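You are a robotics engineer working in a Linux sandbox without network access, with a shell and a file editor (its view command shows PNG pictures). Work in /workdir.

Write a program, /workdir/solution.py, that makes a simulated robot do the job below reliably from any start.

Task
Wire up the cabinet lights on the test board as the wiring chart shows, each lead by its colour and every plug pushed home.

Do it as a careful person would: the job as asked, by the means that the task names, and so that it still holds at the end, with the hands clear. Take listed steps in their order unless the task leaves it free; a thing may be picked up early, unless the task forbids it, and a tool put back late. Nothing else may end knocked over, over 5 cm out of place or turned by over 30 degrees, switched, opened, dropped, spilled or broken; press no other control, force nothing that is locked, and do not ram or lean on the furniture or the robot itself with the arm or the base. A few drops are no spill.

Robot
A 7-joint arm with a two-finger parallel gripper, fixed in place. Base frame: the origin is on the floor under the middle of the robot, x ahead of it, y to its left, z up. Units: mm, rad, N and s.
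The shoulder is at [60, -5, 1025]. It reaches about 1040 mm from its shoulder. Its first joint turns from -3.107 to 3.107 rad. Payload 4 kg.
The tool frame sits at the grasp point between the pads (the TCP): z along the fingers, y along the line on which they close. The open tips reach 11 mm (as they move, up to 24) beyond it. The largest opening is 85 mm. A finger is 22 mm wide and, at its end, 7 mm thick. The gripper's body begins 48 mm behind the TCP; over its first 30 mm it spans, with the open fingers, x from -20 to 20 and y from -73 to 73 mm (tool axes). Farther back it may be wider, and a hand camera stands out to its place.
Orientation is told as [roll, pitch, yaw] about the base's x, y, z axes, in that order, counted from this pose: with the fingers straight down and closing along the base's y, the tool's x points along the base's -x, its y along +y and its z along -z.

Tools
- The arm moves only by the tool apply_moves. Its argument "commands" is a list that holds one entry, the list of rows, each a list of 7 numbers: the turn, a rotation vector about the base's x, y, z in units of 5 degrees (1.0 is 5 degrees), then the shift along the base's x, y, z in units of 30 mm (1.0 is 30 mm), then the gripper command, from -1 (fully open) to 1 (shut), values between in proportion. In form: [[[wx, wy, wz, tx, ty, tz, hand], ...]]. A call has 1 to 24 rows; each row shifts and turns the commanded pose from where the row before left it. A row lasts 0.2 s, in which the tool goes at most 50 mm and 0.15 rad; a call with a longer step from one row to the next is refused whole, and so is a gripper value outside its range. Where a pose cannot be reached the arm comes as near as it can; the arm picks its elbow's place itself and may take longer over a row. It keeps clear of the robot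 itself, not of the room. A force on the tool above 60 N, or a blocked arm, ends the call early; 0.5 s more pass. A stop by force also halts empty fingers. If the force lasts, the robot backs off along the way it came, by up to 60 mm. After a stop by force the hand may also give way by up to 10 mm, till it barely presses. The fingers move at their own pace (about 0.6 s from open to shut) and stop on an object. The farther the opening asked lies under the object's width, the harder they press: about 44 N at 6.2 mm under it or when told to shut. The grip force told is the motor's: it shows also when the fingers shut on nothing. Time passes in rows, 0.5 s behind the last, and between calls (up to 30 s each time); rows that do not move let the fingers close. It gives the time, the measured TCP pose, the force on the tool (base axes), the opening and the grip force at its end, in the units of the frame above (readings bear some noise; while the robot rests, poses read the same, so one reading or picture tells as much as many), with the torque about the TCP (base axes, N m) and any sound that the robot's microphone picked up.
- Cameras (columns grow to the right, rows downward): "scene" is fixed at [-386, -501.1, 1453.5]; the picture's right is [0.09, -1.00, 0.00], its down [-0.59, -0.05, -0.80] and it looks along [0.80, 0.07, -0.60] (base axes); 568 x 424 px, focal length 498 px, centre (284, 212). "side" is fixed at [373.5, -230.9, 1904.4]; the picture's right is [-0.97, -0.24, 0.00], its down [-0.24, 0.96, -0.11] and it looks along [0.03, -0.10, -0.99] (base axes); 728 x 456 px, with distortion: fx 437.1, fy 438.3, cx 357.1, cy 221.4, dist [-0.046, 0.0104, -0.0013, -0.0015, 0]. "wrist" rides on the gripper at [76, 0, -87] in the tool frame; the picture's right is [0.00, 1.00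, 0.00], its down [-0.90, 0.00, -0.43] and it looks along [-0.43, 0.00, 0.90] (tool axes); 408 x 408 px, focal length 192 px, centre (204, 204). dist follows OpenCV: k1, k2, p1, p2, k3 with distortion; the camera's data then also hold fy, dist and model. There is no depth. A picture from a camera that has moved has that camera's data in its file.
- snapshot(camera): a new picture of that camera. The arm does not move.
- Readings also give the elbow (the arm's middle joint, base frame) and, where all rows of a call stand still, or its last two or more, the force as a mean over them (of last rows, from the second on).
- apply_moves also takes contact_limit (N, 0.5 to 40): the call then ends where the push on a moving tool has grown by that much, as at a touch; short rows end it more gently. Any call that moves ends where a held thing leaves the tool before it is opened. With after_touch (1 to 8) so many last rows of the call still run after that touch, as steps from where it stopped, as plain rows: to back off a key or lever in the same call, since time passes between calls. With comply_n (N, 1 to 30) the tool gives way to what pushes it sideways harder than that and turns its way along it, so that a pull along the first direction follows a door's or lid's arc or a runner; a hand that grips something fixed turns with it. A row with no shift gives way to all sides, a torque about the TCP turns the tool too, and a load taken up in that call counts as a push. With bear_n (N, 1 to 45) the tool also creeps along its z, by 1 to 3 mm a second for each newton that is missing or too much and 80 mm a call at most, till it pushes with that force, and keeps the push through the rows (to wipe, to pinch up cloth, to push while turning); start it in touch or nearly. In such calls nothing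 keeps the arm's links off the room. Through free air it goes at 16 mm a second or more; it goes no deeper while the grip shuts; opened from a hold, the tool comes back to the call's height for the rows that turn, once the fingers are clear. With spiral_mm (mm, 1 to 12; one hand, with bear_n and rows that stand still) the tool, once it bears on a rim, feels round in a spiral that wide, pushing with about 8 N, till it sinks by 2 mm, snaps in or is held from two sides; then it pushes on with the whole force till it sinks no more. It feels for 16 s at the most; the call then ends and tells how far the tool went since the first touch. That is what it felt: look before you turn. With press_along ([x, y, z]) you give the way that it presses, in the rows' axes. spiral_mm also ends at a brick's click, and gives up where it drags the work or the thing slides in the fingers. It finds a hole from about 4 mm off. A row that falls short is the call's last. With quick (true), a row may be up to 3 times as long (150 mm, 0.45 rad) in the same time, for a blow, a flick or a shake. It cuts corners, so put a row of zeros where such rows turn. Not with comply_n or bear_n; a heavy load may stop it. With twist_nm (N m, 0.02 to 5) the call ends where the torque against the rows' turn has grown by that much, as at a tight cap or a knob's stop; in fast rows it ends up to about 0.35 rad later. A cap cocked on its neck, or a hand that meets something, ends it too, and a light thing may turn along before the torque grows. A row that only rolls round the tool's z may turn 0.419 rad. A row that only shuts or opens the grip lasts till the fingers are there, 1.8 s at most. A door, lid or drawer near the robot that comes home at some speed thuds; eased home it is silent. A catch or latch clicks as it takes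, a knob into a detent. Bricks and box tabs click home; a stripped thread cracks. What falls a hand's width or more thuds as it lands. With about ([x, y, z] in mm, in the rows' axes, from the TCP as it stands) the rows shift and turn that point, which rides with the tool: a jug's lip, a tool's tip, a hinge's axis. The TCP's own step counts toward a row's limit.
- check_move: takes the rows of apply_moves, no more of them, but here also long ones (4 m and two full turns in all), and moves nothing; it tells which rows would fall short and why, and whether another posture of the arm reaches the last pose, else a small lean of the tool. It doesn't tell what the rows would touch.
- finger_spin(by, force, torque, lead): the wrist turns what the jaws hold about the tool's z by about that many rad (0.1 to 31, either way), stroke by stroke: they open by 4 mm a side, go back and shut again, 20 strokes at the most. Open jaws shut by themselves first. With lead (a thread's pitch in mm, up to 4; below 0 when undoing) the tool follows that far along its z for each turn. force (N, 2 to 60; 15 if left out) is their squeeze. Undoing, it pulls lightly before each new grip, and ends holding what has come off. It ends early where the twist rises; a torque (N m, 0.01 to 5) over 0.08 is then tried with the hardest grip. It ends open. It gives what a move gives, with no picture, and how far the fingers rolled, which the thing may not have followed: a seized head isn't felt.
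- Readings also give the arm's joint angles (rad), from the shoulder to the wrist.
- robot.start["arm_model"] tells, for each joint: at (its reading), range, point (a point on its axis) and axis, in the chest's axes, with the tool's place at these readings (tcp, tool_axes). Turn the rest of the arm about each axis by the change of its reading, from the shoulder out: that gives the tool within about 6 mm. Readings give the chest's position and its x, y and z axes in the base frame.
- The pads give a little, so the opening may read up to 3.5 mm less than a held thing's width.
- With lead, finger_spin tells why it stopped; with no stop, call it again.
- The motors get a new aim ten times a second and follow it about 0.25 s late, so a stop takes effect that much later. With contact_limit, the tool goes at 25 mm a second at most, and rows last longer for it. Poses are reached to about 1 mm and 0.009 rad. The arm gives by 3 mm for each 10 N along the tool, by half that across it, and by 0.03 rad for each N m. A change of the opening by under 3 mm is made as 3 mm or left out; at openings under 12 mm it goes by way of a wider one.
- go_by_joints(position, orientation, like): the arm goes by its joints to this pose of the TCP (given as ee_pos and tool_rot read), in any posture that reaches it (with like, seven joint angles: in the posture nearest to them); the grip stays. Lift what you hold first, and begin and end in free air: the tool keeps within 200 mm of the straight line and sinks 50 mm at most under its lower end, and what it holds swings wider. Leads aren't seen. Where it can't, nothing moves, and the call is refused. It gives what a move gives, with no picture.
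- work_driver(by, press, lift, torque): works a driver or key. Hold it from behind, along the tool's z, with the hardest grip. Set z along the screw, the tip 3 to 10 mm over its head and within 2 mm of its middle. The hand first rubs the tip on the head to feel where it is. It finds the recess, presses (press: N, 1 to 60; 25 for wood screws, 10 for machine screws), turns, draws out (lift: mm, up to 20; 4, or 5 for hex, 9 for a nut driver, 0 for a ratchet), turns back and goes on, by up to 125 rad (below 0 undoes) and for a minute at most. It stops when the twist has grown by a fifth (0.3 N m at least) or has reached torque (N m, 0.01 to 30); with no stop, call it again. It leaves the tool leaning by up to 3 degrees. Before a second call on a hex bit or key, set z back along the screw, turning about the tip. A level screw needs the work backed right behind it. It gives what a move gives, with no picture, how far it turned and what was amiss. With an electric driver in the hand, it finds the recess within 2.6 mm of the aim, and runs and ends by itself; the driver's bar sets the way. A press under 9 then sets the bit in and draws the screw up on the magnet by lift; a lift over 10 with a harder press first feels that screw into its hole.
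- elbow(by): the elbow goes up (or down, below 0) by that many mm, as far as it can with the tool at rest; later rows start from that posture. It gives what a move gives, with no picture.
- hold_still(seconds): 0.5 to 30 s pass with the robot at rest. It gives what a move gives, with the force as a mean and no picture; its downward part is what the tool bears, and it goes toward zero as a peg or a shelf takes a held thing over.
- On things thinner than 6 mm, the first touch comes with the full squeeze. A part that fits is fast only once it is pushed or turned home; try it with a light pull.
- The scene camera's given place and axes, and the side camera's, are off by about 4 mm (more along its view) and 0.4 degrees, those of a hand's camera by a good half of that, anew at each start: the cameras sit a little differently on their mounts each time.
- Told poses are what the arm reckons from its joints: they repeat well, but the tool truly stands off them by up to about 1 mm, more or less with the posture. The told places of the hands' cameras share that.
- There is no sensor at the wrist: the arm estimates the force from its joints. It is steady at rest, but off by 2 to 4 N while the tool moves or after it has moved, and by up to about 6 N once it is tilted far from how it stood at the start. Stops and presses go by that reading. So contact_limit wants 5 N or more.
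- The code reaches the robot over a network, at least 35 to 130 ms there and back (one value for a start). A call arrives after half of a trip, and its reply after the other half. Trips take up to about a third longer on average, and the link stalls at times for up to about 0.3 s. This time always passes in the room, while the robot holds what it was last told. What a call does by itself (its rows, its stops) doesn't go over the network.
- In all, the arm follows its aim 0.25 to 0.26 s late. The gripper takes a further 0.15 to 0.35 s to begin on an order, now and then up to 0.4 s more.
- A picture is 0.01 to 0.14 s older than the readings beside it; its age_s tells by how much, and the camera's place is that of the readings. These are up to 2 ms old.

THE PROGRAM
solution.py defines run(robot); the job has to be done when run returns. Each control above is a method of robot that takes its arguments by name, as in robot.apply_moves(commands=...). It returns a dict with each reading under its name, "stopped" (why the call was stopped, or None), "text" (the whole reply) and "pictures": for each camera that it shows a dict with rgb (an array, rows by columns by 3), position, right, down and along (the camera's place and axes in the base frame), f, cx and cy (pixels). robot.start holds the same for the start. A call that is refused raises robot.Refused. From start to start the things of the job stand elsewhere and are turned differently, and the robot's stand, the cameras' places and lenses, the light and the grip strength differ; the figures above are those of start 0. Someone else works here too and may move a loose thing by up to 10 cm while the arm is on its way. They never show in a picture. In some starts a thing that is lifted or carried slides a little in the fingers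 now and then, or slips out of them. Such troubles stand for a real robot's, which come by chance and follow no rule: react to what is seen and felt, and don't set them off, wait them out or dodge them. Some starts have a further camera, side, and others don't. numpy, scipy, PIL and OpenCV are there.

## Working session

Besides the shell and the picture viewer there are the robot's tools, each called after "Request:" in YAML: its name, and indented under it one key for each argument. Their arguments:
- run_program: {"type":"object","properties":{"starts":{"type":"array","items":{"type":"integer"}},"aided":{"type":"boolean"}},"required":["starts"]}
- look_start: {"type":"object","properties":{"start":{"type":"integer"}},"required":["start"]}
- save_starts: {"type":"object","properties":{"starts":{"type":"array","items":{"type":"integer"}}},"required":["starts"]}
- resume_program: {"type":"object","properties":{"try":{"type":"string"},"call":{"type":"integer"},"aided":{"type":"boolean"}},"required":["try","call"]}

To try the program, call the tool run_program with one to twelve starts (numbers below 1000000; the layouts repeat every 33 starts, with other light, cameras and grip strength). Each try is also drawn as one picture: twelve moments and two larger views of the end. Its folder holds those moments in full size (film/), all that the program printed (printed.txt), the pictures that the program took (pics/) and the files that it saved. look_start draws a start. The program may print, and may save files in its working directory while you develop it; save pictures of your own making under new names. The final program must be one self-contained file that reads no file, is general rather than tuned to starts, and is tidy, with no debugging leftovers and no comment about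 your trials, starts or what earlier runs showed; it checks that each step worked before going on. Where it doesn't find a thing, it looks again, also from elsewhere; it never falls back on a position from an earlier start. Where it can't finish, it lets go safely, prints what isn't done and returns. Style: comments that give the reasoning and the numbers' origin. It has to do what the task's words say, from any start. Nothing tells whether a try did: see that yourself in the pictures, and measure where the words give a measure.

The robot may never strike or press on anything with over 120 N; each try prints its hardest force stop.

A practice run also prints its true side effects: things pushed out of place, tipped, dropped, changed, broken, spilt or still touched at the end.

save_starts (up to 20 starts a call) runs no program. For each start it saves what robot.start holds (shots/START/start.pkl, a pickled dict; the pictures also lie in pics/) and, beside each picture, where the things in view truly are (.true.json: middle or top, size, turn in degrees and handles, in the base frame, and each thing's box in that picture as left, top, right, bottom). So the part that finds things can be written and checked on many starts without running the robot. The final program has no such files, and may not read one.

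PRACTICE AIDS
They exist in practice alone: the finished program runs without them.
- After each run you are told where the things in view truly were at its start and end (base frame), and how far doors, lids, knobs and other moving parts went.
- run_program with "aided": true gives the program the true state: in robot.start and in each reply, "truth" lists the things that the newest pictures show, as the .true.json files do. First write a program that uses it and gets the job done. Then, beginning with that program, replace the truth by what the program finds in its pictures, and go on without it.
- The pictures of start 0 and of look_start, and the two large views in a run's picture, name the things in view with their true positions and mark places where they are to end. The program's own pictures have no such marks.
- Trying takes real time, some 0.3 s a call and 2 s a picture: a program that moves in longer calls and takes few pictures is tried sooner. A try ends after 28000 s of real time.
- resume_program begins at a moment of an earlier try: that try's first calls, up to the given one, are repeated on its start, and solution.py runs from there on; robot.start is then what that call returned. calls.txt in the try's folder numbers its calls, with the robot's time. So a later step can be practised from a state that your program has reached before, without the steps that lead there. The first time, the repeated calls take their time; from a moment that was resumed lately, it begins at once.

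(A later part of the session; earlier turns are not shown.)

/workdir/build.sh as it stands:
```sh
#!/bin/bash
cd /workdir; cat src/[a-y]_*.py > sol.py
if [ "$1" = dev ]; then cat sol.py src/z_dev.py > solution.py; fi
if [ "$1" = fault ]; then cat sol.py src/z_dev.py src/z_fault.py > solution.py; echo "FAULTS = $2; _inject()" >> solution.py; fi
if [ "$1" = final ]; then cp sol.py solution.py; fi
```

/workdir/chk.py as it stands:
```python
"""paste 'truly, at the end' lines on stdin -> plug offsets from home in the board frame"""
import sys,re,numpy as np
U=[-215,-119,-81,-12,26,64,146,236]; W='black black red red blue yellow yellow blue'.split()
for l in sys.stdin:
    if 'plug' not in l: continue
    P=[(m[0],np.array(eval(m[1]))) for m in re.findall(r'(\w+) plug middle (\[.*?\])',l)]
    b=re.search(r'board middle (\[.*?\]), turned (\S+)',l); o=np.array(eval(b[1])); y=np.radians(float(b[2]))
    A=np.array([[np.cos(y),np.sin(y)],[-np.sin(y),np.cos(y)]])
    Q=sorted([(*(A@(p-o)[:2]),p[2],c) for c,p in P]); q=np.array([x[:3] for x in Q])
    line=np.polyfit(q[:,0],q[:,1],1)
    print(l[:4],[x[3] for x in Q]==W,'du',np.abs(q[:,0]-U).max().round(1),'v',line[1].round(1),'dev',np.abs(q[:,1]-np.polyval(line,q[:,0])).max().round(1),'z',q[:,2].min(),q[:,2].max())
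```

Request:
run_program:
  starts: [624072,625075,626078,627081,628084,629087,630090,631093,632096,633099,634102,635105]

```text
start 624072: the program ran to its end; ended at 449 s after 218 calls; force stops 0; side effects: none; picture: runs/028_start624072/film.png
truly, at the start (base frame, mm): black lead middle [460.0, 390.0, 763.0]; black plug middle [562.0, 417.0, 767.0], turned -90.0 degrees; black plug middle [562.0, 361.0, 767.0], turned -90.0 degrees; red lead middle [460.0, 300.0, 763.0]; red plug middle [562.0, 327.0, 767.0], turned -90.0 degrees; red plug middle [562.0, 271.0, 767.0], turned -90.0 degrees; blue lead middle [458.0, -440.0, 763.0]; blue plug middle [560.0, -413.0, 767.0], turned -90.0 degrees; blue plug middle [559.0, -469.0, 767.0], turned -90.0 degrees; yellow lead middle [458.0, -350.0, 763.0]; yellow plug middle [560.0, -323.0, 767.0], turned -90.0 degrees; yellow plug middle [560.0, -379.0, 767.0], turned -90.0 degrees; light test board middle [489.0, -25.0, 772.0], turned -90.0 degrees; wiring chart middle [776.0, -21.0, 877.0], turned -83.0 degrees
truly, at the end (base frame, mm): black lead middle [358.0, 147.0, 762.0]; black plug middle [457.0, 190.0, 781.0], turned -90.0 degrees; black plug middle [456.0, 94.0, 781.0], turned -90.0 degrees; red lead middle [356.0, 21.0, 761.0]; red plug middle [456.0, 56.0, 781.0], turned -90.0 degrees; red plug middle [456.0, -13.0, 781.0], turned -90.0 degrees; blue lead middle [369.0, -156.0, 767.0]; blue plug middle [456.0, -51.0, 781.0], turned -90.0 degrees; blue plug middle [455.0, -261.0, 781.0], turned -91.0 degrees; yellow lead middle [356.0, -130.0, 761.0]; yellow plug middle [456.0, -89.0, 781.0], turned -90.0 degrees; yellow plug middle [455.0, -171.0, 781.0], turned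 -90.0 degrees; light test board middle [489.0, -25.0, 772.0], turned -90.0 degrees; wiring chart middle [776.0, -21.0, 877.0], turned -83.0 degrees

start 625075: the program ran to its end; ended at 450 s after 222 calls; force stops 0; side effects: none; picture: runs/028_start625075/film.png
truly, at the start (base frame, mm): black lead middle [619.0, -182.0, 763.0]; black plug middle [706.0, -241.0, 767.0], turned -140.0 degrees; black plug middle [663.0, -278.0, 767.0], turned -140.0 degrees; red lead middle [550.0, -240.0, 763.0]; red plug middle [638.0, -300.0, 767.0], turned -140.0 degrees; red plug middle [595.0, -336.0, 767.0], turned -140.0 degrees; blue lead middle [-14.0, -720.0, 763.0]; blue plug middle [74.0, -779.0, 767.0], turned -140.0 degrees; blue plug middle [31.0, -815.0, 767.0], turned -140.0 degrees; yellow lead middle [55.0, -661.0, 763.0]; yellow plug middle [142.0, -721.0, 767.0], turned -140.0 degrees; yellow plug middle [100.0, -757.0, 767.0], turned -140.0 degrees; light test board middle [322.0, -474.0, 772.0], turned -140.0 degrees; wiring chart middle [580.0, -607.0, 877.0], turned -142.0 degrees
truly, at the end (base frame, mm): black lead middle [368.0, -262.0, 762.0]; black plug middle [464.0, -309.0, 781.0], turned -139.0 degrees; black plug middle [391.0, -371.0, 781.0], turned -140.0 degrees; red lead middle [271.0, -343.0, 761.0]; red plug middle [362.0, -396.0, 781.0], turned -140.0 degrees; red plug middle [310.0, -441.0, 781.0], turned -140.0 degrees; blue lead middle [145.0, -467.0, 766.0]; blue plug middle [281.0, -465.0, 781.0], turned -139.0 degrees; blue plug middle [121.0, -601.0, 781.0], turned -140.0 degrees; yellow lead middle [157.0, -441.0, 761.0]; yellow plug middle [252.0, -490.0, 781.0], turned -140.0 degrees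; yellow plug middle [189.0, -543.0, 781.0], turned -140.0 degrees; light test board middle [322.0, -474.0, 772.0], turned -140.0 degrees; wiring chart middle [580.0, -607.0, 877.0], turned -142.0 degrees

start 626078: the program ran to its end; ended at 432 s after 216 calls; force stops 0; side effects: none; picture: runs/028_start626078/film.png
truly, at the start (base frame, mm): black lead middle [628.0, -32.0, 763.0]; black plug middle [725.0, -75.0, 767.0], turned -129.0 degrees; black plug middle [690.0, -118.0, 767.0], turned -129.0 degrees; red lead middle [571.0, -102.0, 763.0]; red plug middle [668.0, -144.0, 767.0], turned -129.0 degrees; red plug middle [633.0, -188.0, 767.0], turned -129.0 degrees; blue lead middle [105.0, -677.0, 763.0]; blue plug middle [202.0, -719.0, 767.0], turned -129.0 degrees; blue plug middle [166.0, -762.0, 767.0], turned -129.0 degrees; yellow lead middle [162.0, -607.0, 763.0]; yellow plug middle [258.0, -649.0, 767.0], turned -129.0 degrees; yellow plug middle [223.0, -693.0, 767.0], turned -129.0 degrees; light test board middle [390.0, -373.0, 772.0], turned -129.0 degrees; wiring chart middle [626.0, -503.0, 877.0], turned -133.0 degrees
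truly, at the end (base frame, mm): black lead middle [397.0, -156.0, 760.0]; black plug middle [500.0, -185.0, 781.0], turned -129.0 degrees; black plug middle [439.0, -260.0, 781.0], turned -129.0 degrees; red lead middle [316.0, -254.0, 761.0]; red plug middle [415.0, -289.0, 781.0], turned -129.0 degrees; red plug middle [372.0, -343.0, 781.0], turned -129.0 degrees; blue lead middle [214.0, -400.0, 766.0]; blue plug middle [348.0, -373.0, 781.0], turned -129.0 degrees; blue plug middle [215.0, -535.0, 781.0], turned -130.0 degrees; yellow lead middle [221.0, -371.0, 761.0]; yellow plug middle [324.0, -402.0, 781.0], turned -129.0 degrees; yellow plug middle [272.0, -466.0, 781.0], turned -129.0 degrees; light test board middle [390.0, -373.0, 772.0], turned -129.0 degrees; wiring chart middle [626.0, -503.0, 877.0], turned -133.0 degrees

start 627081: the program ran to its end; ended at 444 s after 224 calls; force stops 0; side effects: none; picture: runs/028_start627081/film.png
truly, at the start (base frame, mm): black lead middle [680.0, -144.0, 763.0]; black plug middle [771.0, -198.0, 767.0], turned -136.0 degrees; black plug middle [731.0, -237.0, 767.0], turned -136.0 degrees; red lead middle [615.0, -207.0, 763.0]; red plug middle [707.0, -260.0, 767.0], turned -136.0 degrees; red plug middle [666.0, -299.0, 767.0], turned -136.0 degrees; blue lead middle [84.0, -722.0, 763.0]; blue plug middle [175.0, -775.0, 767.0], turned -136.0 degrees; blue plug middle [135.0, -814.0, 767.0], turned -136.0 degrees; yellow lead middle [149.0, -659.0, 763.0]; yellow plug middle [240.0, -713.0, 767.0], turned -136.0 degrees; yellow plug middle [200.0, -752.0, 767.0], turned -136.0 degrees; light test board middle [403.0, -454.0, 772.0], turned -136.0 degrees
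truly, at the end (base frame, mm): black lead middle [435.0, -241.0, 761.0]; black plug middle [534.0, -281.0, 781.0], turned -136.0 degrees; black plug middle [466.0, -348.0, 781.0], turned -136.0 degrees; red lead middle [344.0, -327.0, 761.0]; red plug middle [438.0, -374.0, 781.0], turned -136.0 degrees; red plug middle [389.0, -422.0, 781.0], turned -136.0 degrees; blue lead middle [226.0, -459.0, 767.0]; blue plug middle [361.0, -449.0, 781.0], turned -135.0 degrees; blue plug middle [211.0, -595.0, 781.0], turned -136.0 degrees; yellow lead middle [235.0, -433.0, 761.0]; yellow plug middle [334.0, -475.0, 781.0], turned -136.0 degrees; yellow plug middle [275.0, -532.0, 781.0], turned -136.0 degrees; light test board middle [403.0, -455.0, 772.0], turned -136.0 degrees; wiring chart middle [666.0, -600.0, 877.0], turned -141.0 degrees

start 628084: the program ran to its end; ended at 438 s after 231 calls; force stops 0; side effects: none; picture: runs/028_start628084/film.png
truly, at the start (base frame, mm): black lead middle [635.0, -152.0, 763.0]; black plug middle [726.0, -205.0, 767.0], turned -136.0 degrees; black plug middle [686.0, -244.0, 767.0], turned -136.0 degrees; red lead middle [570.0, -215.0, 763.0]; red plug middle [662.0, -268.0, 767.0], turned -136.0 degrees; red plug middle [622.0, -307.0, 767.0], turned -136.0 degrees; blue lead middle [42.0, -734.0, 763.0]; blue plug middle [134.0, -787.0, 767.0], turned -136.0 degrees; blue plug middle [94.0, -826.0, 767.0], turned -136.0 degrees; yellow lead middle [107.0, -670.0, 763.0]; yellow plug middle [198.0, -723.0, 767.0], turned -136.0 degrees; yellow plug middle [158.0, -763.0, 767.0], turned -136.0 degrees
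truly, at the end (base frame, mm): black lead middle [390.0, -250.0, 761.0]; black plug middle [490.0, -290.0, 781.0], turned -135.0 degrees; black plug middle [421.0, -357.0, 781.0], turned -136.0 degrees; red lead middle [300.0, -337.0, 761.0]; red plug middle [394.0, -384.0, 781.0], turned -135.0 degrees; red plug middle [345.0, -432.0, 781.0], turned -135.0 degrees; blue lead middle [182.0, -470.0, 766.0]; blue plug middle [318.0, -459.0, 781.0], turned -135.0 degrees; blue plug middle [168.0, -606.0, 781.0], turned -136.0 degrees; yellow lead middle [192.0, -443.0, 760.0]; yellow plug middle [291.0, -485.0, 781.0], turned -135.0 degrees; yellow plug middle [232.0, -543.0, 781.0], turned -136.0 degrees; light test board middle [360.0, -464.0, 772.0], turned -136.0 degrees; wiring chart middle [644.0, -612.0, 877.0], turned -131.0 degrees

start 629087: the program ran to its end; ended at 438 s after 217 calls; force stops 0; side effects: none; picture: runs/028_start629087/film.png
truly, at the start (base frame, mm): black lead middle [664.0, -203.0, 763.0]; black plug middle [753.0, -261.0, 767.0], turned -139.0 degrees; black plug middle [710.0, -298.0, 767.0], turned -139.0 degrees; red lead middle [597.0, -262.0, 763.0]; red plug middle [685.0, -320.0, 767.0], turned -139.0 degrees; red plug middle [643.0, -357.0, 767.0], turned -139.0 degrees; blue lead middle [40.0, -750.0, 763.0]; blue plug middle [128.0, -808.0, 767.0], turned -139.0 degrees; blue plug middle [86.0, -845.0, 767.0], turned -139.0 degrees; yellow lead middle [108.0, -690.0, 763.0]; yellow plug middle [196.0, -748.0, 767.0], turned -139.0 degrees; yellow plug middle [154.0, -785.0, 767.0], turned -139.0 degrees
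truly, at the end (base frame, mm): black lead middle [415.0, -286.0, 761.0]; black plug middle [512.0, -332.0, 781.0], turned -139.0 degrees; black plug middle [440.0, -395.0, 781.0], turned -139.0 degrees; red lead middle [320.0, -369.0, 759.0]; red plug middle [411.0, -420.0, 781.0], turned -139.0 degrees; red plug middle [359.0, -466.0, 781.0], turned -139.0 degrees; blue lead middle [195.0, -495.0, 766.0]; blue plug middle [331.0, -491.0, 781.0], turned -138.0 degrees; blue plug middle [173.0, -629.0, 781.0], turned -139.0 degrees; yellow lead middle [206.0, -469.0, 759.0]; yellow plug middle [302.0, -516.0, 781.0], turned -139.0 degrees; yellow plug middle [240.0, -570.0, 781.0], turned -139.0 degrees; light test board middle [372.0, -499.0, 772.0], turned -139.0 degrees; wiring chart middle [683.0, -660.0, 877.0], turned -146.0 degrees

start 630090: the program ran to its end; ended at 452 s after 231 calls; force stops 0; side effects: none; picture: runs/028_start630090/film.png
truly, at the start (base frame, mm): black lead middle [663.0, -81.0, 763.0]; black plug middle [748.0, -143.0, 767.0], turned -141.0 degrees; black plug middle [705.0, -178.0, 767.0], turned -141.0 degrees; red lead middle [592.0, -137.0, 763.0]; red plug middle [678.0, -199.0, 767.0], turned -141.0 degrees; red plug middle [634.0, -234.0, 767.0], turned -141.0 degrees; blue lead middle [15.0, -600.0, 763.0]; blue plug middle [101.0, -662.0, 767.0], turned -141.0 degrees; blue plug middle [57.0, -697.0, 767.0], turned -141.0 degrees; yellow lead middle [85.0, -544.0, 763.0]; yellow plug middle [171.0, -606.0, 767.0], turned -141.0 degrees; yellow plug middle [127.0, -641.0, 767.0], turned -141.0 degrees; light test board middle [358.0, -364.0, 772.0], turned -141.0 degrees; wiring chart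 middle [565.0, -560.0, 877.0], turned -129.0 degrees
truly, at the end (base frame, mm): black lead middle [409.0, -154.0, 761.0]; black plug middle [505.0, -204.0, 781.0], turned -141.0 degrees; black plug middle [430.0, -264.0, 781.0], turned -141.0 degrees; red lead middle [311.0, -232.0, 761.0]; red plug middle [400.0, -288.0, 781.0], turned -141.0 degrees; red plug middle [346.0, -331.0, 781.0], turned -141.0 degrees; blue lead middle [181.0, -353.0, 767.0]; blue plug middle [317.0, -354.0, 781.0], turned -141.0 degrees; blue plug middle [153.0, -486.0, 781.0], turned -142.0 degrees; yellow lead middle [193.0, -326.0, 761.0]; yellow plug middle [287.0, -378.0, 781.0], turned -141.0 degrees; yellow plug middle [223.0, -429.0, 781.0], turned -141.0 degrees; light test board middle [358.0, -364.0, 772.0], turned -141.0 degrees; wiring chart middle [565.0, -560.0, 877.0], turned -129.0 degrees

start 631093: the program ran to its end; ended at 435 s after 221 calls; force stops 0; side effects: none; picture: runs/028_start631093/film.png
truly, at the start (base frame, mm): black lead middle [716.0, -143.0, 763.0]; black plug middle [805.0, -201.0, 767.0], turned -139.0 degrees; black plug middle [763.0, -238.0, 767.0], turned -139.0 degrees; red lead middle [649.0, -202.0, 763.0]; red plug middle [737.0, -261.0, 767.0], turned -139.0 degrees; red plug middle [695.0, -297.0, 767.0], turned -139.0 degrees; blue lead middle [93.0, -691.0, 763.0]; blue plug middle [181.0, -749.0, 767.0], turned -139.0 degrees; blue plug middle [139.0, -786.0, 767.0], turned -139.0 degrees; yellow lead middle [160.0, -631.0, 763.0]; yellow plug middle [249.0, -689.0, 767.0], turned -139.0 degrees; yellow plug middle [207.0, -726.0, 767.0], turned -139.0 degrees
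truly, at the end (base frame, mm): black lead middle [467.0, -227.0, 762.0]; black plug middle [564.0, -273.0, 781.0], turned -139.0 degrees; black plug middle [492.0, -336.0, 781.0], turned -139.0 degrees; red lead middle [372.0, -309.0, 761.0]; red plug middle [464.0, -361.0, 781.0], turned -139.0 degrees; red plug middle [412.0, -407.0, 781.0], turned -139.0 degrees; blue lead middle [247.0, -436.0, 767.0]; blue plug middle [383.0, -432.0, 781.0], turned -138.0 degrees; blue plug middle [225.0, -570.0, 781.0], turned -139.0 degrees; yellow lead middle [259.0, -409.0, 761.0]; yellow plug middle [355.0, -457.0, 781.0], turned -139.0 degrees; yellow plug middle [293.0, -511.0, 781.0], turned -139.0 degrees; light test board middle [425.0, -440.0, 772.0], turned -139.0 degrees; wiring chart middle [657.0, -610.0, 877.0], turned -126.0 degrees

start 632096: the program ran to its end; ended at 453 s after 218 calls; force stops 0; side effects: none; picture: runs/028_start632096/film.png
truly, at the start (base frame, mm): black lead middle [648.0, -107.0, 763.0]; black plug middle [746.0, -146.0, 767.0], turned -127.0 degrees; black plug middle [712.0, -191.0, 767.0], turned -127.0 degrees; red lead middle [593.0, -178.0, 763.0]; red plug middle [692.0, -218.0, 767.0], turned -127.0 degrees; red plug middle [658.0, -262.0, 767.0], turned -127.0 degrees; blue lead middle [145.0, -767.0, 763.0]; blue plug middle [243.0, -806.0, 767.0], turned -127.0 degrees; blue plug middle [209.0, -851.0, 767.0], turned -127.0 degrees; yellow lead middle [199.0, -695.0, 763.0]; yellow plug middle [297.0, -735.0, 767.0], turned -127.0 degrees; yellow plug middle [263.0, -779.0, 767.0], turned -127.0 degrees; light test board middle [420.0, -455.0, 772.0], turned -127.0 degrees
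truly, at the end (base frame, mm): black lead middle [420.0, -239.0, 761.0]; black plug middle [524.0, -264.0, 781.0], turned -127.0 degrees; black plug middle [466.0, -341.0, 781.0], turned -127.0 degrees; red lead middle [343.0, -338.0, 761.0]; red plug middle [443.0, -371.0, 781.0], turned -127.0 degrees; red plug middle [402.0, -426.0, 781.0], turned -127.0 degrees; blue lead middle [246.0, -487.0, 766.0]; blue plug middle [379.0, -456.0, 781.0], turned -127.0 degrees; blue plug middle [252.0, -623.0, 781.0], turned -128.0 degrees; yellow lead middle [252.0, -459.0, 761.0]; yellow plug middle [356.0, -487.0, 781.0], turned -127.0 degrees; yellow plug middle [306.0, -552.0, 781.0], turned -127.0 degrees; light test board middle [421.0, -456.0, 772.0], turned -127.0 degrees; wiring chart middle [631.0, -645.0, 877.0], turned -137.0 degrees
truly, parts that move: laser bracket slides from 0 (shut) to 160 (open) mm: -0 at the start, -0 to -0 on the way, -0 at the end; laser pole crank turns from 0 (shut) to 2880 (open) degrees: -0 at the start, -0 to -0 on the way, -0 at the end

start 633099: the program ran to its end; ended at 436 s after 226 calls; force stops 0; side effects: none; picture: runs/028_start633099/film.png
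truly, at the start (base frame, mm): black lead middle [723.0, -39.0, 763.0]; black plug middle [811.0, -98.0, 767.0], turned -139.0 degrees; black plug middle [769.0, -135.0, 767.0], turned -139.0 degrees; red lead middle [655.0, -98.0, 763.0]; red plug middle [743.0, -157.0, 767.0], turned -139.0 degrees; red plug middle [700.0, -193.0, 767.0], turned -139.0 degrees; blue lead middle [95.0, -582.0, 763.0]; blue plug middle [183.0, -641.0, 767.0], turned -139.0 degrees; blue plug middle [141.0, -678.0, 767.0], turned -139.0 degrees; yellow lead middle [163.0, -523.0, 763.0]; yellow plug middle [251.0, -582.0, 767.0], turned -139.0 degrees; yellow plug middle [209.0, -619.0, 767.0], turned -139.0 degrees; light test board middle [429.0, -334.0, 772.0], turned -139.0 degrees
truly, at the end (base frame, mm): black lead middle [473.0, -121.0, 761.0]; black plug middle [570.0, -168.0, 781.0], turned -139.0 degrees; black plug middle [497.0, -231.0, 781.0], turned -139.0 degrees; red lead middle [377.0, -203.0, 761.0]; red plug middle [468.0, -255.0, 781.0], turned -139.0 degrees; red plug middle [416.0, -300.0, 781.0], turned -139.0 degrees; blue lead middle [251.0, -328.0, 766.0]; blue plug middle [387.0, -325.0, 781.0], turned -138.0 degrees; blue plug middle [228.0, -461.0, 781.0], turned -140.0 degrees; yellow lead middle [263.0, -302.0, 760.0]; yellow plug middle [359.0, -350.0, 781.0], turned -139.0 degrees; yellow plug middle [297.0, -404.0, 781.0], turned -139.0 degrees; light test board middle [429.0, -334.0, 772.0], turned -139.0 degrees; wiring chart middle [704.0, -428.0, 877.0], turned -131.0 degrees

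start 634102: the program ran to its end; ended at 449 s after 222 calls; force stops 0; side effects: none; picture: runs/028_start634102/film.png
truly, at the start (base frame, mm): black lead middle [765.0, -52.0, 763.0]; black plug middle [857.0, -104.0, 767.0], turned -135.0 degrees; black plug middle [817.0, -144.0, 767.0], turned -135.0 degrees; red lead middle [701.0, -116.0, 763.0]; red plug middle [793.0, -168.0, 767.0], turned -135.0 degrees; red plug middle [754.0, -208.0, 767.0], turned -135.0 degrees; blue lead middle [179.0, -640.0, 763.0]; blue plug middle [271.0, -692.0, 767.0], turned -135.0 degrees; blue plug middle [231.0, -732.0, 767.0], turned -135.0 degrees; yellow lead middle [242.0, -576.0, 763.0]; yellow plug middle [334.0, -628.0, 767.0], turned -135.0 degrees; yellow plug middle [295.0, -668.0, 767.0], turned -135.0 degrees; light test board middle [493.0, -367.0, 772.0], turned -135.0 degrees
truly, at the end (base frame, mm): black lead middle [521.0, -153.0, 762.0]; black plug middle [621.0, -192.0, 781.0], turned -135.0 degrees; black plug middle [554.0, -260.0, 781.0], turned -135.0 degrees; red lead middle [431.0, -241.0, 761.0]; red plug middle [527.0, -287.0, 781.0], turned -135.0 degrees; red plug middle [478.0, -336.0, 781.0], turned -135.0 degrees; blue lead middle [315.0, -376.0, 766.0]; blue plug middle [451.0, -363.0, 781.0], turned -134.0 degrees; blue plug middle [303.0, -511.0, 781.0], turned -136.0 degrees; yellow lead middle [325.0, -348.0, 761.0]; yellow plug middle [424.0, -389.0, 781.0], turned -135.0 degrees; yellow plug middle [366.0, -447.0, 781.0], turned -135.0 degrees; light test board middle [493.0, -368.0, 772.0], turned -135.0 degrees; wiring chart middle [620.0, -591.0, 877.0], turned -126.0 degrees

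start 635105: the program ran to its end; ended at 429 s after 219 calls; force stops 0; side effects: none; picture: runs/028_start635105/film.png
truly, at the start (base frame, mm): black lead middle [632.0, -57.0, 763.0]; black plug middle [726.0, -105.0, 767.0], turned -133.0 degrees; black plug middle [688.0, -147.0, 767.0], turned -133.0 degrees; red lead middle [571.0, -123.0, 763.0]; red plug middle [665.0, -172.0, 767.0], turned -133.0 degrees; red plug middle [627.0, -213.0, 767.0], turned -133.0 degrees; blue lead middle [69.0, -667.0, 763.0]; blue plug middle [163.0, -715.0, 767.0], turned -133.0 degrees; blue plug middle [125.0, -757.0, 767.0], turned -133.0 degrees; yellow lead middle [130.0, -601.0, 763.0]; yellow plug middle [224.0, -649.0, 767.0], turned -133.0 degrees; yellow plug middle [186.0, -690.0, 767.0], turned -133.0 degrees; light test board middle [373.0, -382.0, 772.0], turned -133.0 degrees
truly, at the end (base frame, mm): black lead middle [394.0, -166.0, 760.0]; black plug middle [494.0, -202.0, 781.0], turned -133.0 degrees; black plug middle [429.0, -272.0, 781.0], turned -133.0 degrees; red lead middle [307.0, -258.0, 760.0]; red plug middle [403.0, -300.0, 781.0], turned -133.0 degrees; red plug middle [356.0, -351.0, 781.0], turned -133.0 degrees; blue lead middle [196.0, -397.0, 766.0]; blue plug middle [331.0, -379.0, 781.0], turned -132.0 degrees; blue plug middle [188.0, -533.0, 781.0], turned -133.0 degrees; yellow lead middle [204.0, -370.0, 761.0]; yellow plug middle [305.0, -407.0, 781.0], turned -133.0 degrees; yellow plug middle [249.0, -467.0, 781.0], turned -133.0 degrees; light test board middle [373.0, -382.0, 772.0], turned -133.0 degrees; wiring chart middle [560.0, -631.0, 877.0], turned -147.0 degrees
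truly, parts that move: laser bracket slides from 0 (shut) to 160 (open) mm: -0 at the start, -0 to -0 on the way, -0 at the end
```

```bash
cd /workdir; wc -c runs/02[5-8]_*/printed.txt | tail -1; head -c 700 runs/028_start635105/calls.txt; echo; cat runs/02[5-8]_*/calls.txt | grep -i -c -E "thud|left the|slip|refus"; python chk.py <<'E'
4072 black plug middle [457.0, 190.0, 781.0], black plug middle [456.0, 94.0, 781.0], red plug middle [456.0, 56.0, 781.0], red plug middle [456.0, -13.0, 781.0], blue plug middle [456.0, -51.0, 781.0], blue plug middle [455.0, -261.0, 781.0], yellow plug middle [456.0, -89.0, 781.0], yellow plug middle [455.0, -171.0, 781.0], board middle [489.0, -25.0, 772.0], turned -90.0 degrees
5075 black plug middle [464.0, -309.0, 781.0], black plug middle [391.0, -371.0, 781.0], red plug middle [362.0, -396.0, 781.0], red plug middle [310.0, -441.0, 781.0], blue plug middle [281.0, -465.0, 781.0], blue plug middle [121.0, -601.0, 781.0], yellow plug middle [252.0, -490.0, 781.0], yellow plug middle [189.0, -543.0, 781.0], board middle [322.0, -474.0, 772.0], turned -140.0 degrees
6078 black plug middle [500.0, -185.0, 781.0], black plug middle [439.0, -260.0, 781.0], red plug middle [415.0, -289.0, 781.0], red plug middle [372.0, -343.0, 781.0], blue plug middle [348.0, -373.0, 781.0], blue plug middle [215.0, -535.0, 781.0], yellow plug middle [324.0, -402.0, 781.0], yellow plug middle [272.0, -466.0, 781.0], board middle [390.0, -373.0, 772.0], turned -129.0 degrees
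7081 black plug middle [534.0, -281.0, 781.0], black plug middle [466.0, -348.0, 781.0], red plug middle [438.0, -374.0, 781.0], red plug middle [389.0, -422.0, 781.0], blue plug middle [361.0, -449.0, 781.0], blue plug middle [211.0, -595.0, 781.0], yellow plug middle [334.0, -475.0, 781.0], yellow plug middle [275.0, -532.0, 781.0], board middle [403.0, -455.0, 772.0], turned -136.0 degrees
8084 black plug middle [490.0, -290.0, 781.0], black plug middle [421.0, -357.0, 781.0], red plug middle [394.0, -384.0, 781.0], red plug middle [345.0, -432.0, 781.0], blue plug middle [318.0, -459.0, 781.0], blue plug middle [168.0, -606.0, 781.0], yellow plug middle [291.0, -485.0, 781.0], yellow plug middle [232.0, -543.0, 781.0], board middle [360.0, -464.0, 772.0], turned -136.0 degrees
9087 black plug middle [512.0, -332.0, 781.0], black plug middle [440.0, -395.0, 781.0], red plug middle [411.0, -420.0, 781.0], red plug middle [359.0, -466.0, 781.0], blue plug middle [331.0, -491.0, 781.0], blue plug middle [173.0, -629.0, 781.0], yellow plug middle [302.0, -516.0, 781.0], yellow plug middle [240.0, -570.0, 781.0], board middle [372.0, -499.0, 772.0], turned -139.0 degrees
0090 black plug middle [505.0, -204.0, 781.0], black plug middle [430.0, -264.0, 781.0], red plug middle [400.0, -288.0, 781.0], red plug middle [346.0, -331.0, 781.0], blue plug middle [317.0, -354.0, 781.0], blue plug middle [153.0, -486.0, 781.0], yellow plug middle [287.0, -378.0, 781.0], yellow plug middle [223.0, -429.0, 781.0], board middle [358.0, -364.0, 772.0], turned -141.0 degrees
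1093 black plug middle [564.0, -273.0, 781.0], black plug middle [492.0, -336.0, 781.0], red plug middle [464.0, -361.0, 781.0], red plug middle [412.0, -407.0, 781.0], blue plug middle [383.0, -432.0, 781.0], blue plug middle [225.0, -570.0, 781.0], yellow plug middle [355.0, -457.0, 781.0], yellow plug middle [293.0, -511.0, 781.0], board middle [425.0, -440.0, 772.0], turned -139.0 degrees
2096 black plug middle [524.0, -264.0, 781.0], black plug middle [466.0, -341.0, 781.0], red plug middle [443.0, -371.0, 781.0], red plug middle [402.0, -426.0, 781.0], blue plug middle [379.0, -456.0, 781.0], blue plug middle [252.0, -623.0, 781.0], yellow plug middle [356.0, -487.0, 781.0], yellow plug middle [306.0, -552.0, 781.0], board middle [421.0, -456.0, 772.0], turned -127.0 degrees
3099 black plug middle [570.0, -168.0, 781.0], black plug middle [497.0, -231.0, 781.0], red plug middle [468.0, -255.0, 781.0], red plug middle [416.0, -300.0, 781.0], blue plug middle [387.0, -325.0, 781.0], blue plug middle [228.0, -461.0, 781.0], yellow plug middle [359.0, -350.0, 781.0], yellow plug middle [297.0, -404.0, 781.0], board middle [429.0, -334.0, 772.0], turned -139.0 degrees
4102 black plug middle [621.0, -192.0, 781.0], black plug middle [554.0, -260.0, 781.0], red plug middle [527.0, -287.0, 781.0], red plug middle [478.0, -336.0, 781.0], blue plug middle [451.0, -363.0, 781.0], blue plug middle [303.0, -511.0, 781.0], yellow plug middle [424.0, -389.0, 781.0], yellow plug middle [366.0, -447.0, 781.0], board middle [493.0, -368.0, 772.0], turned -135.0 degrees
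5105 black plug middle [494.0, -202.0, 781.0], black plug middle [429.0, -272.0, 781.0], red plug middle [403.0, -300.0, 781.0], red plug middle [356.0, -351.0, 781.0], blue plug middle [331.0, -379.0, 781.0], blue plug middle [188.0, -533.0, 781.0], yellow plug middle [305.0, -407.0, 781.0], yellow plug middle [249.0, -467.0, 781.0], board middle [373.0, -382.0, 772.0], turned -133.0 degrees
E
python - <<'E'
import glob,cv2,numpy as np
ims=[]
for d in sorted(glob.glob('runs/028_*')):
    f=sorted(glob.glob(d+'/film/*.png'))[-1]; im=cv2.resize(cv2.imread(f),(480,358)); cv2.putText(im,d[-6:],(4,18),0,.6,(0,255,255),2); ims.append(im)
cv2.imwrite('v/a.png',np.vstack([np.hstack(ims[i:i+4]) for i in (0,4,8)]))
E
```

```text
0 total
1 6.5 s apply_moves
2 22.4 s go_by_joints
3 25.2 s apply_moves
4 25.3 s snapshot
5 29.6 s apply_moves
6 29.7 s snapshot
7 37.6 s apply_moves
8 38.3 s apply_moves
9 43.0 s apply_moves
10 44.1 s apply_moves
11 46.3 s apply_moves
12 47.0 s apply_moves
13 51.7 s apply_moves
14 52.8 s apply_moves
15 54.2 s apply_moves
16 54.2 s snapshot
17 56.2 s apply_moves
18 56.3 s snapshot
19 59.5 s apply_moves
20 59.5 s snapshot
21 61.7 s apply_moves
22 61.7 s snapshot
23 73.2 s apply_moves
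24 73.2 s snapshot
25 76.3 s apply_moves
26 76.3 s snapshot
27 79.5 s apply_moves
28 79.5 s snapshot
29 83.0 s apply_moves
30 83.7 s apply_moves
31 86.0 s apply_moves
32 87.8 s apply_moves
33 90.2 s apply_moves
34 94.4 s 
0
4072 True du 0.0 v -33.1 dev 0.4 z 781.0 781.0
5075 True du 0.4 v -33.4 dev 0.5 z 781.0 781.0
6078 True du 0.5 v -33.1 dev 0.5 z 781.0 781.0
7081 True du 0.9 v -33.5 dev 0.6 z 781.0 781.0
8084 True du 1.0 v -33.3 dev 0.3 z 781.0 781.0
9087 True du 0.6 v -33.4 dev 0.4 z 781.0 781.0
0090 True du 0.6 v -33.2 dev 0.5 z 781.0 781.0
1093 True du 0.5 v -33.7 dev 0.4 z 781.0 781.0
2096 True du 0.9 v -33.6 dev 0.5 z 781.0 781.0
3099 True du 1.0 v -34.0 dev 1.0 z 781.0 781.0
4102 True du 0.5 v -33.5 dev 0.5 z 781.0 781.0
5105 True du 0.9 v -33.3 dev 0.4 z 781.0 781.0
```

View /workdir/v/a.png

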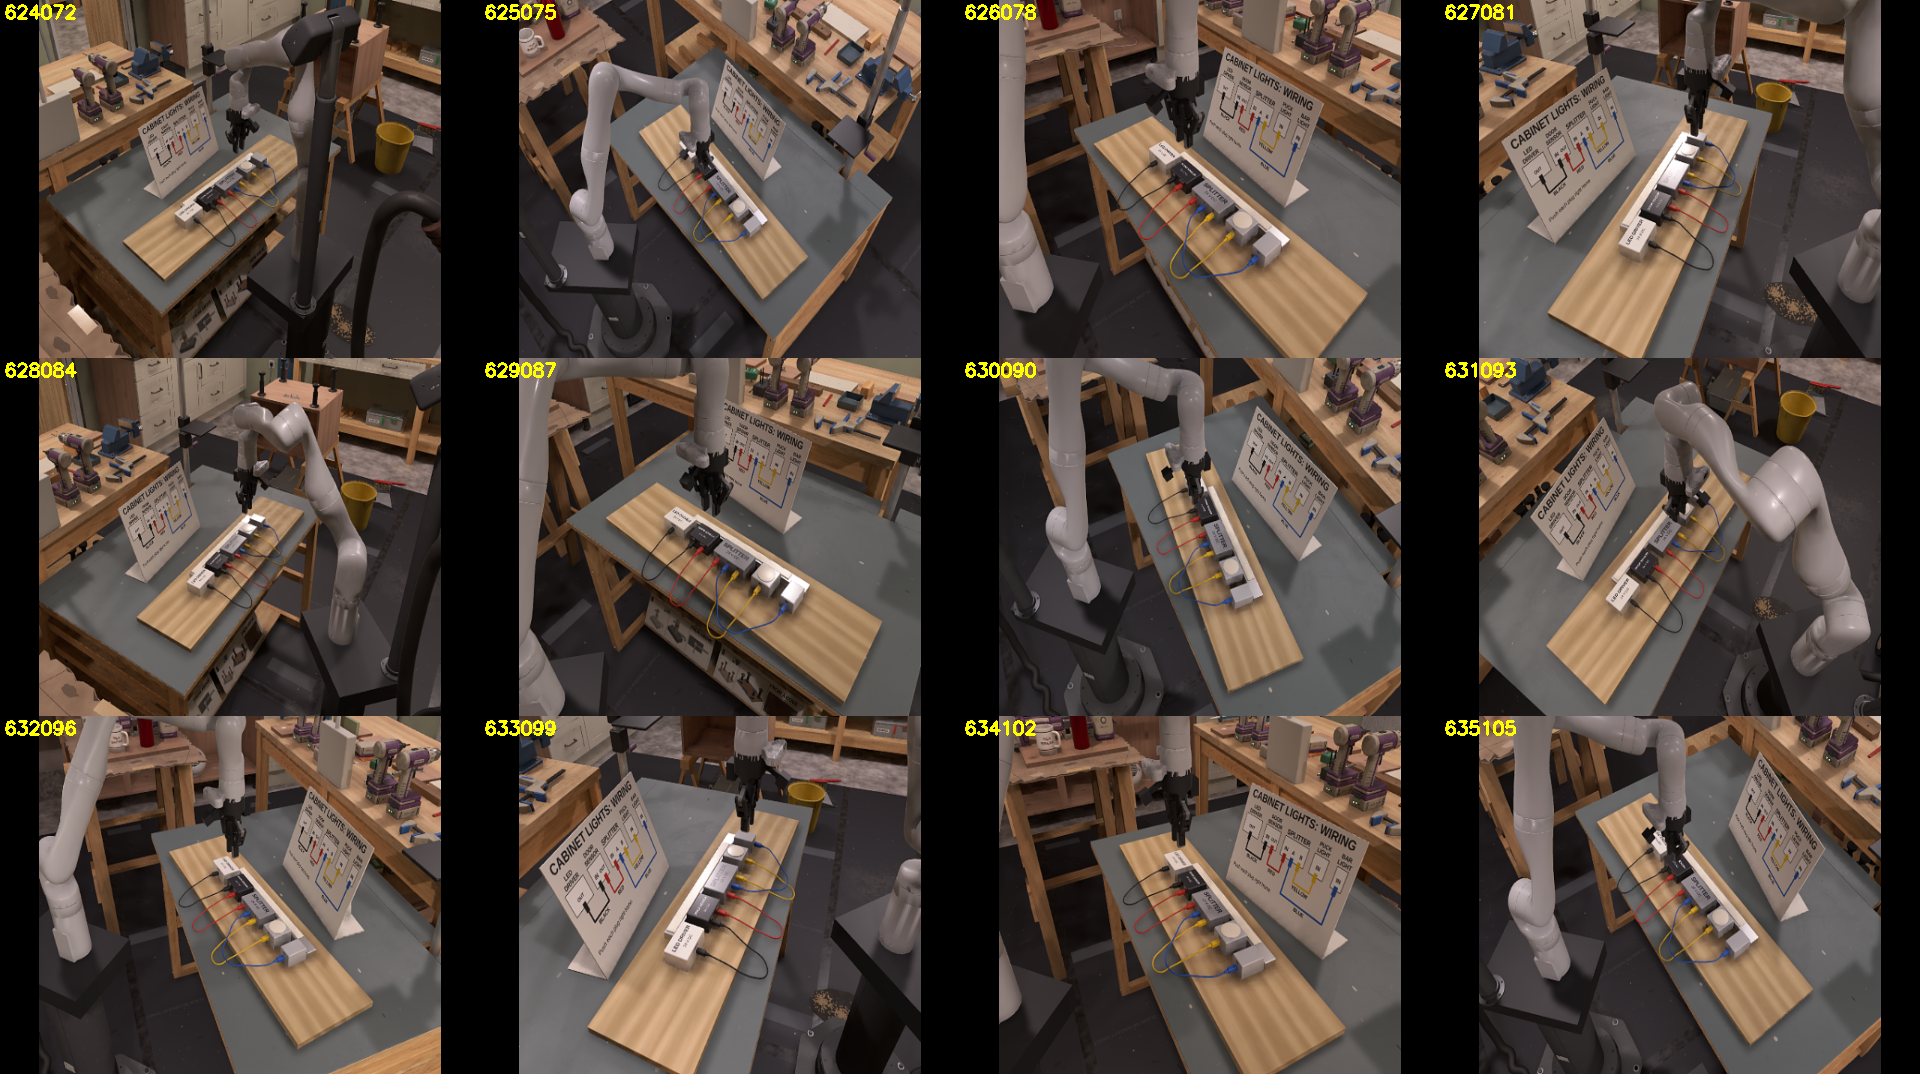

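```bash
cd /workdir && ./build.sh fault "dict(drop=3, slide=2, board=1, blind=1)" && cmp sol.py final_v3.py && echo "job code identical"
```

```text
job code identical
```

Request:
run_program:
  starts: [1,7,13,18,25,29]
  aided: true

```text
start 1: the program ran to its end; ended at 66 s after 16 calls; force stops 0; side effects: none; picture: runs/029_start1/film.png
truly, at the start (base frame, mm): black lead middle [716.0, -143.0, 763.0]; black plug middle [805.0, -201.0, 767.0], turned -139.0 degrees; black plug middle [763.0, -238.0, 767.0], turned -139.0 degrees; red lead middle [649.0, -202.0, 763.0]; red plug middle [737.0, -261.0, 767.0], turned -139.0 degrees; red plug middle [695.0, -297.0, 767.0], turned -139.0 degrees; blue lead middle [93.0, -691.0, 763.0]; blue plug middle [181.0, -749.0, 767.0], turned -139.0 degrees; blue plug middle [139.0, -786.0, 767.0], turned -139.0 degrees; yellow lead middle [160.0, -631.0, 763.0]; yellow plug middle [249.0, -689.0, 767.0], turned -139.0 degrees; yellow plug middle [207.0, -726.0, 767.0], turned -139.0 degrees
truly, at the end (base frame, mm): black lead middle [716.0, -143.0, 763.0]; black plug middle [805.0, -201.0, 767.0], turned -139.0 degrees; black plug middle [763.0, -238.0, 767.0], turned -139.0 degrees; red lead middle [649.0, -202.0, 763.0]; red plug middle [737.0, -261.0, 767.0], turned -139.0 degrees; red plug middle [695.0, -297.0, 767.0], turned -139.0 degrees; blue lead middle [93.0, -691.0, 763.0]; blue plug middle [181.0, -749.0, 767.0], turned -139.0 degrees; blue plug middle [139.0, -786.0, 767.0], turned -139.0 degrees; yellow lead middle [160.0, -631.0, 763.0]; yellow plug middle [249.0, -689.0, 767.0], turned -139.0 degrees; yellow plug middle [207.0, -726.0, 767.0], turned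 -139.0 degrees
Stopped: a move was refused: row 1 steps farther than a row can; nothing moved
Not done: the plug for driver OUT
Not done: the plug for sensor IN
Not done: the plug for sensor OUT
Not done: the plug for splitter IN
Not done: the plug for splitter A
Not done: the plug for splitter B
Not done: the plug for puck light IN
Not done: the plug for bar light IN
sim 53.5 calls 16 pics 6 real 131

start 7: the program ran to its end; ended at 791 s after 405 calls; force stops 0; side effects: none; picture: runs/029_start7/film.png
truly, at the start (base frame, mm): black lead middle [765.0, -52.0, 763.0]; black plug middle [857.0, -104.0, 767.0], turned -135.0 degrees; black plug middle [817.0, -144.0, 767.0], turned -135.0 degrees; red lead middle [701.0, -116.0, 763.0]; red plug middle [793.0, -168.0, 767.0], turned -135.0 degrees; red plug middle [754.0, -208.0, 767.0], turned -135.0 degrees; blue lead middle [179.0, -640.0, 763.0]; blue plug middle [271.0, -692.0, 767.0], turned -135.0 degrees; blue plug middle [231.0, -732.0, 767.0], turned -135.0 degrees; yellow lead middle [242.0, -576.0, 763.0]; yellow plug middle [334.0, -628.0, 767.0], turned -135.0 degrees; yellow plug middle [295.0, -668.0, 767.0], turned -135.0 degrees; light test board middle [493.0, -367.0, 772.0], turned -135.0 degrees
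truly, at the end (base frame, mm): black lead middle [520.0, -154.0, 762.0]; black plug middle [622.0, -192.0, 781.0], turned -135.0 degrees; black plug middle [554.0, -260.0, 781.0], turned -135.0 degrees; red lead middle [432.0, -241.0, 761.0]; red plug middle [527.0, -287.0, 781.0], turned -135.0 degrees; red plug middle [478.0, -336.0, 781.0], turned -135.0 degrees; blue lead middle [316.0, -375.0, 766.0]; blue plug middle [451.0, -363.0, 781.0], turned -134.0 degrees; blue plug middle [303.0, -511.0, 781.0], turned -136.0 degrees; yellow lead middle [321.0, -353.0, 761.0]; yellow plug middle [424.0, -390.0, 781.0], turned -134.0 degrees; yellow plug middle [367.0, -447.0, 781.0], turned -135.0 degrees; light test board middle [493.0, -368.0, 772.0], turned -135.0 degrees; wiring chart middle [620.0, -591.0, 877.0], turned -126.0 degrees
truly, parts that move: laser bracket slides from 0 (shut) to 160 (open) mm: -0 at the start, -0 to -0 on the way, -0 at the end
yellow plug, splitter B: the lead slipped out of the fingers
yellow plug, puck light IN: the lead slipped out of the fingers
blue plug, splitter A: the plug isn't in its socket
blue plug, bar light IN: the lead slipped out of the fingers
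red plug, splitter IN: the board isn't where it was
sim 790.6 calls 405 pics 101 real 1620

start 13: the program ran to its end; ended at 769 s after 395 calls; force stops 0; side effects: none; picture: runs/029_start13/film.png
truly, at the start (base frame, mm): black lead middle [504.0, 419.0, 763.0]; black plug middle [606.0, 448.0, 767.0], turned -90.0 degrees; black plug middle [606.0, 392.0, 767.0], turned -90.0 degrees; red lead middle [504.0, 329.0, 763.0]; red plug middle [606.0, 358.0, 767.0], turned -90.0 degrees; red plug middle [606.0, 302.0, 767.0], turned -90.0 degrees; blue lead middle [505.0, -411.0, 763.0]; blue plug middle [607.0, -382.0, 767.0], turned -90.0 degrees; blue plug middle [607.0, -438.0, 767.0], turned -90.0 degrees; yellow lead middle [505.0, -321.0, 763.0]; yellow plug middle [607.0, -292.0, 767.0], turned -90.0 degrees; yellow plug middle [607.0, -348.0, 767.0], turned -90.0 degrees; light test board middle [535.0, 5.0, 772.0], turned -90.0 degrees; wiring chart middle [796.0, -45.0, 877.0], turned -92.0 degrees
truly, at the end (base frame, mm): black lead middle [405.0, 175.0, 761.0]; black plug middle [503.0, 219.0, 781.0], turned -89.0 degrees; black plug middle [505.0, 123.0, 780.0], turned -89.0 degrees; red lead middle [407.0, 48.0, 761.0]; red plug middle [505.0, 85.0, 781.0], turned -89.0 degrees; red plug middle [507.0, 16.0, 781.0], turned -89.0 degrees; blue lead middle [422.0, -128.0, 768.0]; blue plug middle [507.0, -22.0, 781.0], turned -88.0 degrees; blue plug middle [511.0, -232.0, 781.0], turned -90.0 degrees; yellow lead middle [410.0, -107.0, 761.0]; yellow plug middle [508.0, -60.0, 781.0], turned -89.0 degrees; yellow plug middle [509.0, -142.0, 781.0], turned -89.0 degrees; light test board middle [540.0, 4.0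, 772.0], turned -89.0 degrees; wiring chart middle [796.0, -45.0, 877.0], turned -92.0 degrees
yellow plug, splitter B: the lead slipped out of the fingers
yellow plug, puck light IN: the plug doesn't enter its socket
blue plug, bar light IN: the board isn't where it was
blue plug, bar light IN: the plug isn't in its socket
black plug, driver OUT: the board isn't where it was
sim 768.6 calls 395 pics 96 real 1597

start 18: the program ran to its end; ended at 61 s after 16 calls; force stops 0; side effects: none; picture: runs/029_start18/film.png
truly, at the start (base frame, mm): black lead middle [688.0, -151.0, 763.0]; black plug middle [783.0, -196.0, 767.0], turned -131.0 degrees; black plug middle [747.0, -238.0, 767.0], turned -131.0 degrees; red lead middle [629.0, -219.0, 763.0]; red plug middle [725.0, -264.0, 767.0], turned -131.0 degrees; red plug middle [688.0, -307.0, 767.0], turned -131.0 degrees; blue lead middle [146.0, -779.0, 763.0]; blue plug middle [242.0, -825.0, 767.0], turned -131.0 degrees; blue plug middle [205.0, -867.0, 767.0], turned -131.0 degrees; yellow lead middle [205.0, -711.0, 763.0]; yellow plug middle [300.0, -756.0, 767.0], turned -131.0 degrees; yellow plug middle [264.0, -799.0, 767.0], turned -131.0 degrees; light test board middle [440.0, -485.0, 772.0], turned -131.0 degrees
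truly, at the end (base frame, mm): black lead middle [688.0, -151.0, 763.0]; black plug middle [783.0, -196.0, 767.0], turned -131.0 degrees; black plug middle [747.0, -238.0, 767.0], turned -131.0 degrees; red lead middle [629.0, -219.0, 763.0]; red plug middle [725.0, -264.0, 767.0], turned -131.0 degrees; red plug middle [688.0, -307.0, 767.0], turned -131.0 degrees; blue lead middle [146.0, -779.0, 763.0]; blue plug middle [242.0, -825.0, 767.0], turned -131.0 degrees; blue plug middle [205.0, -867.0, 767.0], turned -131.0 degrees; yellow lead middle [205.0, -711.0, 763.0]; yellow plug middle [300.0, -756.0, 767.0], turned -131.0 degrees; yellow plug middle [264.0, -799.0, 767.0], turned -131.0 degrees
Stopped: a move was refused: row 1 steps farther than a row can; nothing moved
Not done: the plug for driver OUT
Not done: the plug for sensor IN
Not done: the plug for sensor OUT
Not done: the plug for splitter IN
Not done: the plug for splitter A
Not done: the plug for splitter B
Not done: the plug for puck light IN
Not done: the plug for bar light IN
sim 50.5 calls 16 pics 6 real 123

start 25: the program ran to its end; ended at 1813 s after 818 calls; force stops 0; side effects: none; picture: runs/029_start25/film.png
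truly, at the start (base frame, mm): black lead middle [628.0, -159.0, 763.0]; black plug middle [715.0, -218.0, 767.0], turned -139.0 degrees; black plug middle [673.0, -254.0, 767.0], turned -139.0 degrees; red lead middle [559.0, -217.0, 763.0]; red plug middle [647.0, -276.0, 767.0], turned -139.0 degrees; red plug middle [605.0, -313.0, 767.0], turned -139.0 degrees; blue lead middle [-2.0, -699.0, 763.0]; blue plug middle [85.0, -758.0, 767.0], turned -139.0 degrees; blue plug middle [43.0, -794.0, 767.0], turned -139.0 degrees; yellow lead middle [66.0, -640.0, 763.0]; yellow plug middle [154.0, -699.0, 767.0], turned -139.0 degrees; yellow plug middle [111.0, -736.0, 767.0], turned -139.0 degrees; light test board middle [332.0, -452.0, 772.0], turned -139.0 degrees; wiring chart middle [545.0, -642.0, 877.0], turned -136.0 degrees
truly, at the end (base frame, mm): black lead middle [335.0, -268.0, 760.0]; black plug middle [401.0, -349.0, 781.0], turned -139.0 degrees; black plug middle [391.0, -341.0, 768.0], turned -117.0 degrees; red lead middle [281.0, -321.0, 761.0]; red plug middle [372.0, -374.0, 781.0], turned -139.0 degrees; red plug middle [320.0, -419.0, 780.0], turned -139.0 degrees; blue lead middle [155.0, -446.0, 767.0]; blue plug middle [291.0, -443.0, 781.0], turned -139.0 degrees; blue plug middle [132.0, -580.0, 781.0], turned -140.0 degrees; yellow lead middle [166.0, -420.0, 761.0]; yellow plug middle [262.0, -468.0, 781.0], turned -139.0 degrees; yellow plug middle [200.0, -521.0, 780.0], turned -139.0 degrees; light test board middle [333.0, -452.0, 772.0], turned -139.0 degrees; wiring chart middle [545.0, -642.0, 877.0], turned -136.0 degrees
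ug isn't in its socket
black plug, sensor IN: no loose plug is to be seen
black plug, sensor IN: no loose plug is to be seen
black plug, sensor IN: no loose plug is to be seen
black plug, sensor IN: no loose plug is to be seen
black plug, sensor IN: no loose plug is to be seen
black plug, sensor IN: no loose plug is to be seen
black plug, sensor IN: no loose plug is to be seen
black plug, sensor IN: no loose plug is to be seen
black plug, sensor IN: no loose plug is to be seen
black plug, sensor IN: no loose plug is to be seen
black plug, driver OUT: no loose plug is to be seen
black plug, driver OUT: no loose plug is to be seen
black plug, driver OUT: no loose plug is to be seen
black plug, driver OUT: no loose plug is to be seen
black plug, driver OUT: no loose plug is to be seen
black plug, driver OUT: no loose plug is to be seen
black plug, driver OUT: no loose plug is to be seen
black plug, driver OUT: no loose plug is to be seen
black plug, driver OUT: no loose plug is to be seen
black plug, driver OUT: no loose plug is to be seen
black plug, driver OUT: no loose plug is to be seen
black plug, driver OUT: no loose plug is to be seen
black plug, driver OUT: no loose plug is to be seen
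black plug, driver OUT: no loose plug is to be seen
black plug, driver OUT: no loose plug is to be seen
black plug, driver OUT: no loose plug is to be seen
black plug, driver OUT: no loose plug is to be seen
black plug, driver OUT: no loose plug is to be seen
black plug, driver OUT: no loose plug is to be seen
black plug, driver OUT: no loose plug is to be seen
black plug, driver OUT: no loose plug is to be seen
black plug, driver OUT: no loose plug is to be seen
black plug, driver OUT: no loose plug is to be seen
black plug, driver OUT: no loose plug is to be seen
black plug, sensor IN: no loose plug is to be seen
black plug, sensor IN: no loose plug is to be seen
black plug, sensor IN: no loose plug is to be seen
black plug, sensor IN: no loose plug is to be seen
black plug, sensor IN: no loose plug is to be seen
black plug, sensor IN: no loose plug is to be seen
black plug, sensor IN: no loose plug is to be seen
black plug, sensor IN: no loose plug is to be seen
black plug, sensor IN: no loose plug is to be seen
black plug, sensor IN: the plug isn't where it was
black plug, sensor IN: no loose plug is to be seen
black plug, sensor IN: no loose plug is to be seen
Not done: the plug for driver OUT
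Not done: the plug for sensor IN
sim 1813.4 calls 818 pics 321 real 3226

start 29: the program ran to its end; ended at 69 s after 16 calls; force stops 0; side effects: none; picture: runs/029_start29/film.png
truly, at the start (base frame, mm): black lead middle [683.0, -178.0, 763.0]; black plug middle [776.0, -228.0, 767.0], turned -134.0 degrees; black plug middle [738.0, -269.0, 767.0], turned -134.0 degrees; red lead middle [621.0, -244.0, 763.0]; red plug middle [714.0, -293.0, 767.0], turned -134.0 degrees; red plug middle [676.0, -334.0, 767.0], turned -134.0 degrees; blue lead middle [112.0, -780.0, 763.0]; blue plug middle [205.0, -830.0, 767.0], turned -134.0 degrees; blue plug middle [166.0, -871.0, 767.0], turned -134.0 degrees; yellow lead middle [173.0, -715.0, 763.0]; yellow plug middle [267.0, -765.0, 767.0], turned -134.0 degrees; yellow plug middle [228.0, -806.0, 767.0], turned -134.0 degrees
truly, at the end (base frame, mm): black lead middle [683.0, -178.0, 763.0]; black plug middle [776.0, -228.0, 767.0], turned -134.0 degrees; black plug middle [738.0, -269.0, 767.0], turned -134.0 degrees; red lead middle [621.0, -244.0, 763.0]; red plug middle [714.0, -293.0, 767.0], turned -134.0 degrees; red plug middle [676.0, -334.0, 767.0], turned -134.0 degrees; blue lead middle [112.0, -780.0, 763.0]; blue plug middle [205.0, -830.0, 767.0], turned -134.0 degrees; blue plug middle [166.0, -871.0, 767.0], turned -134.0 degrees; yellow lead middle [173.0, -715.0, 763.0]; yellow plug middle [267.0, -765.0, 767.0], turned -134.0 degrees; yellow plug middle [228.0, -806.0, 767.0], turned -134.0 degrees
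Stopped: a move was refused: row 1 steps farther than a row can; nothing moved
Not done: the plug for driver OUT
Not done: the plug for sensor IN
Not done: the plug for sensor OUT
Not done: the plug for splitter IN
Not done: the plug for splitter A
Not done: the plug for splitter B
Not done: the plug for puck light IN
Not done: the plug for bar light IN
sim 58.4 calls 16 pics 6 real 139
```

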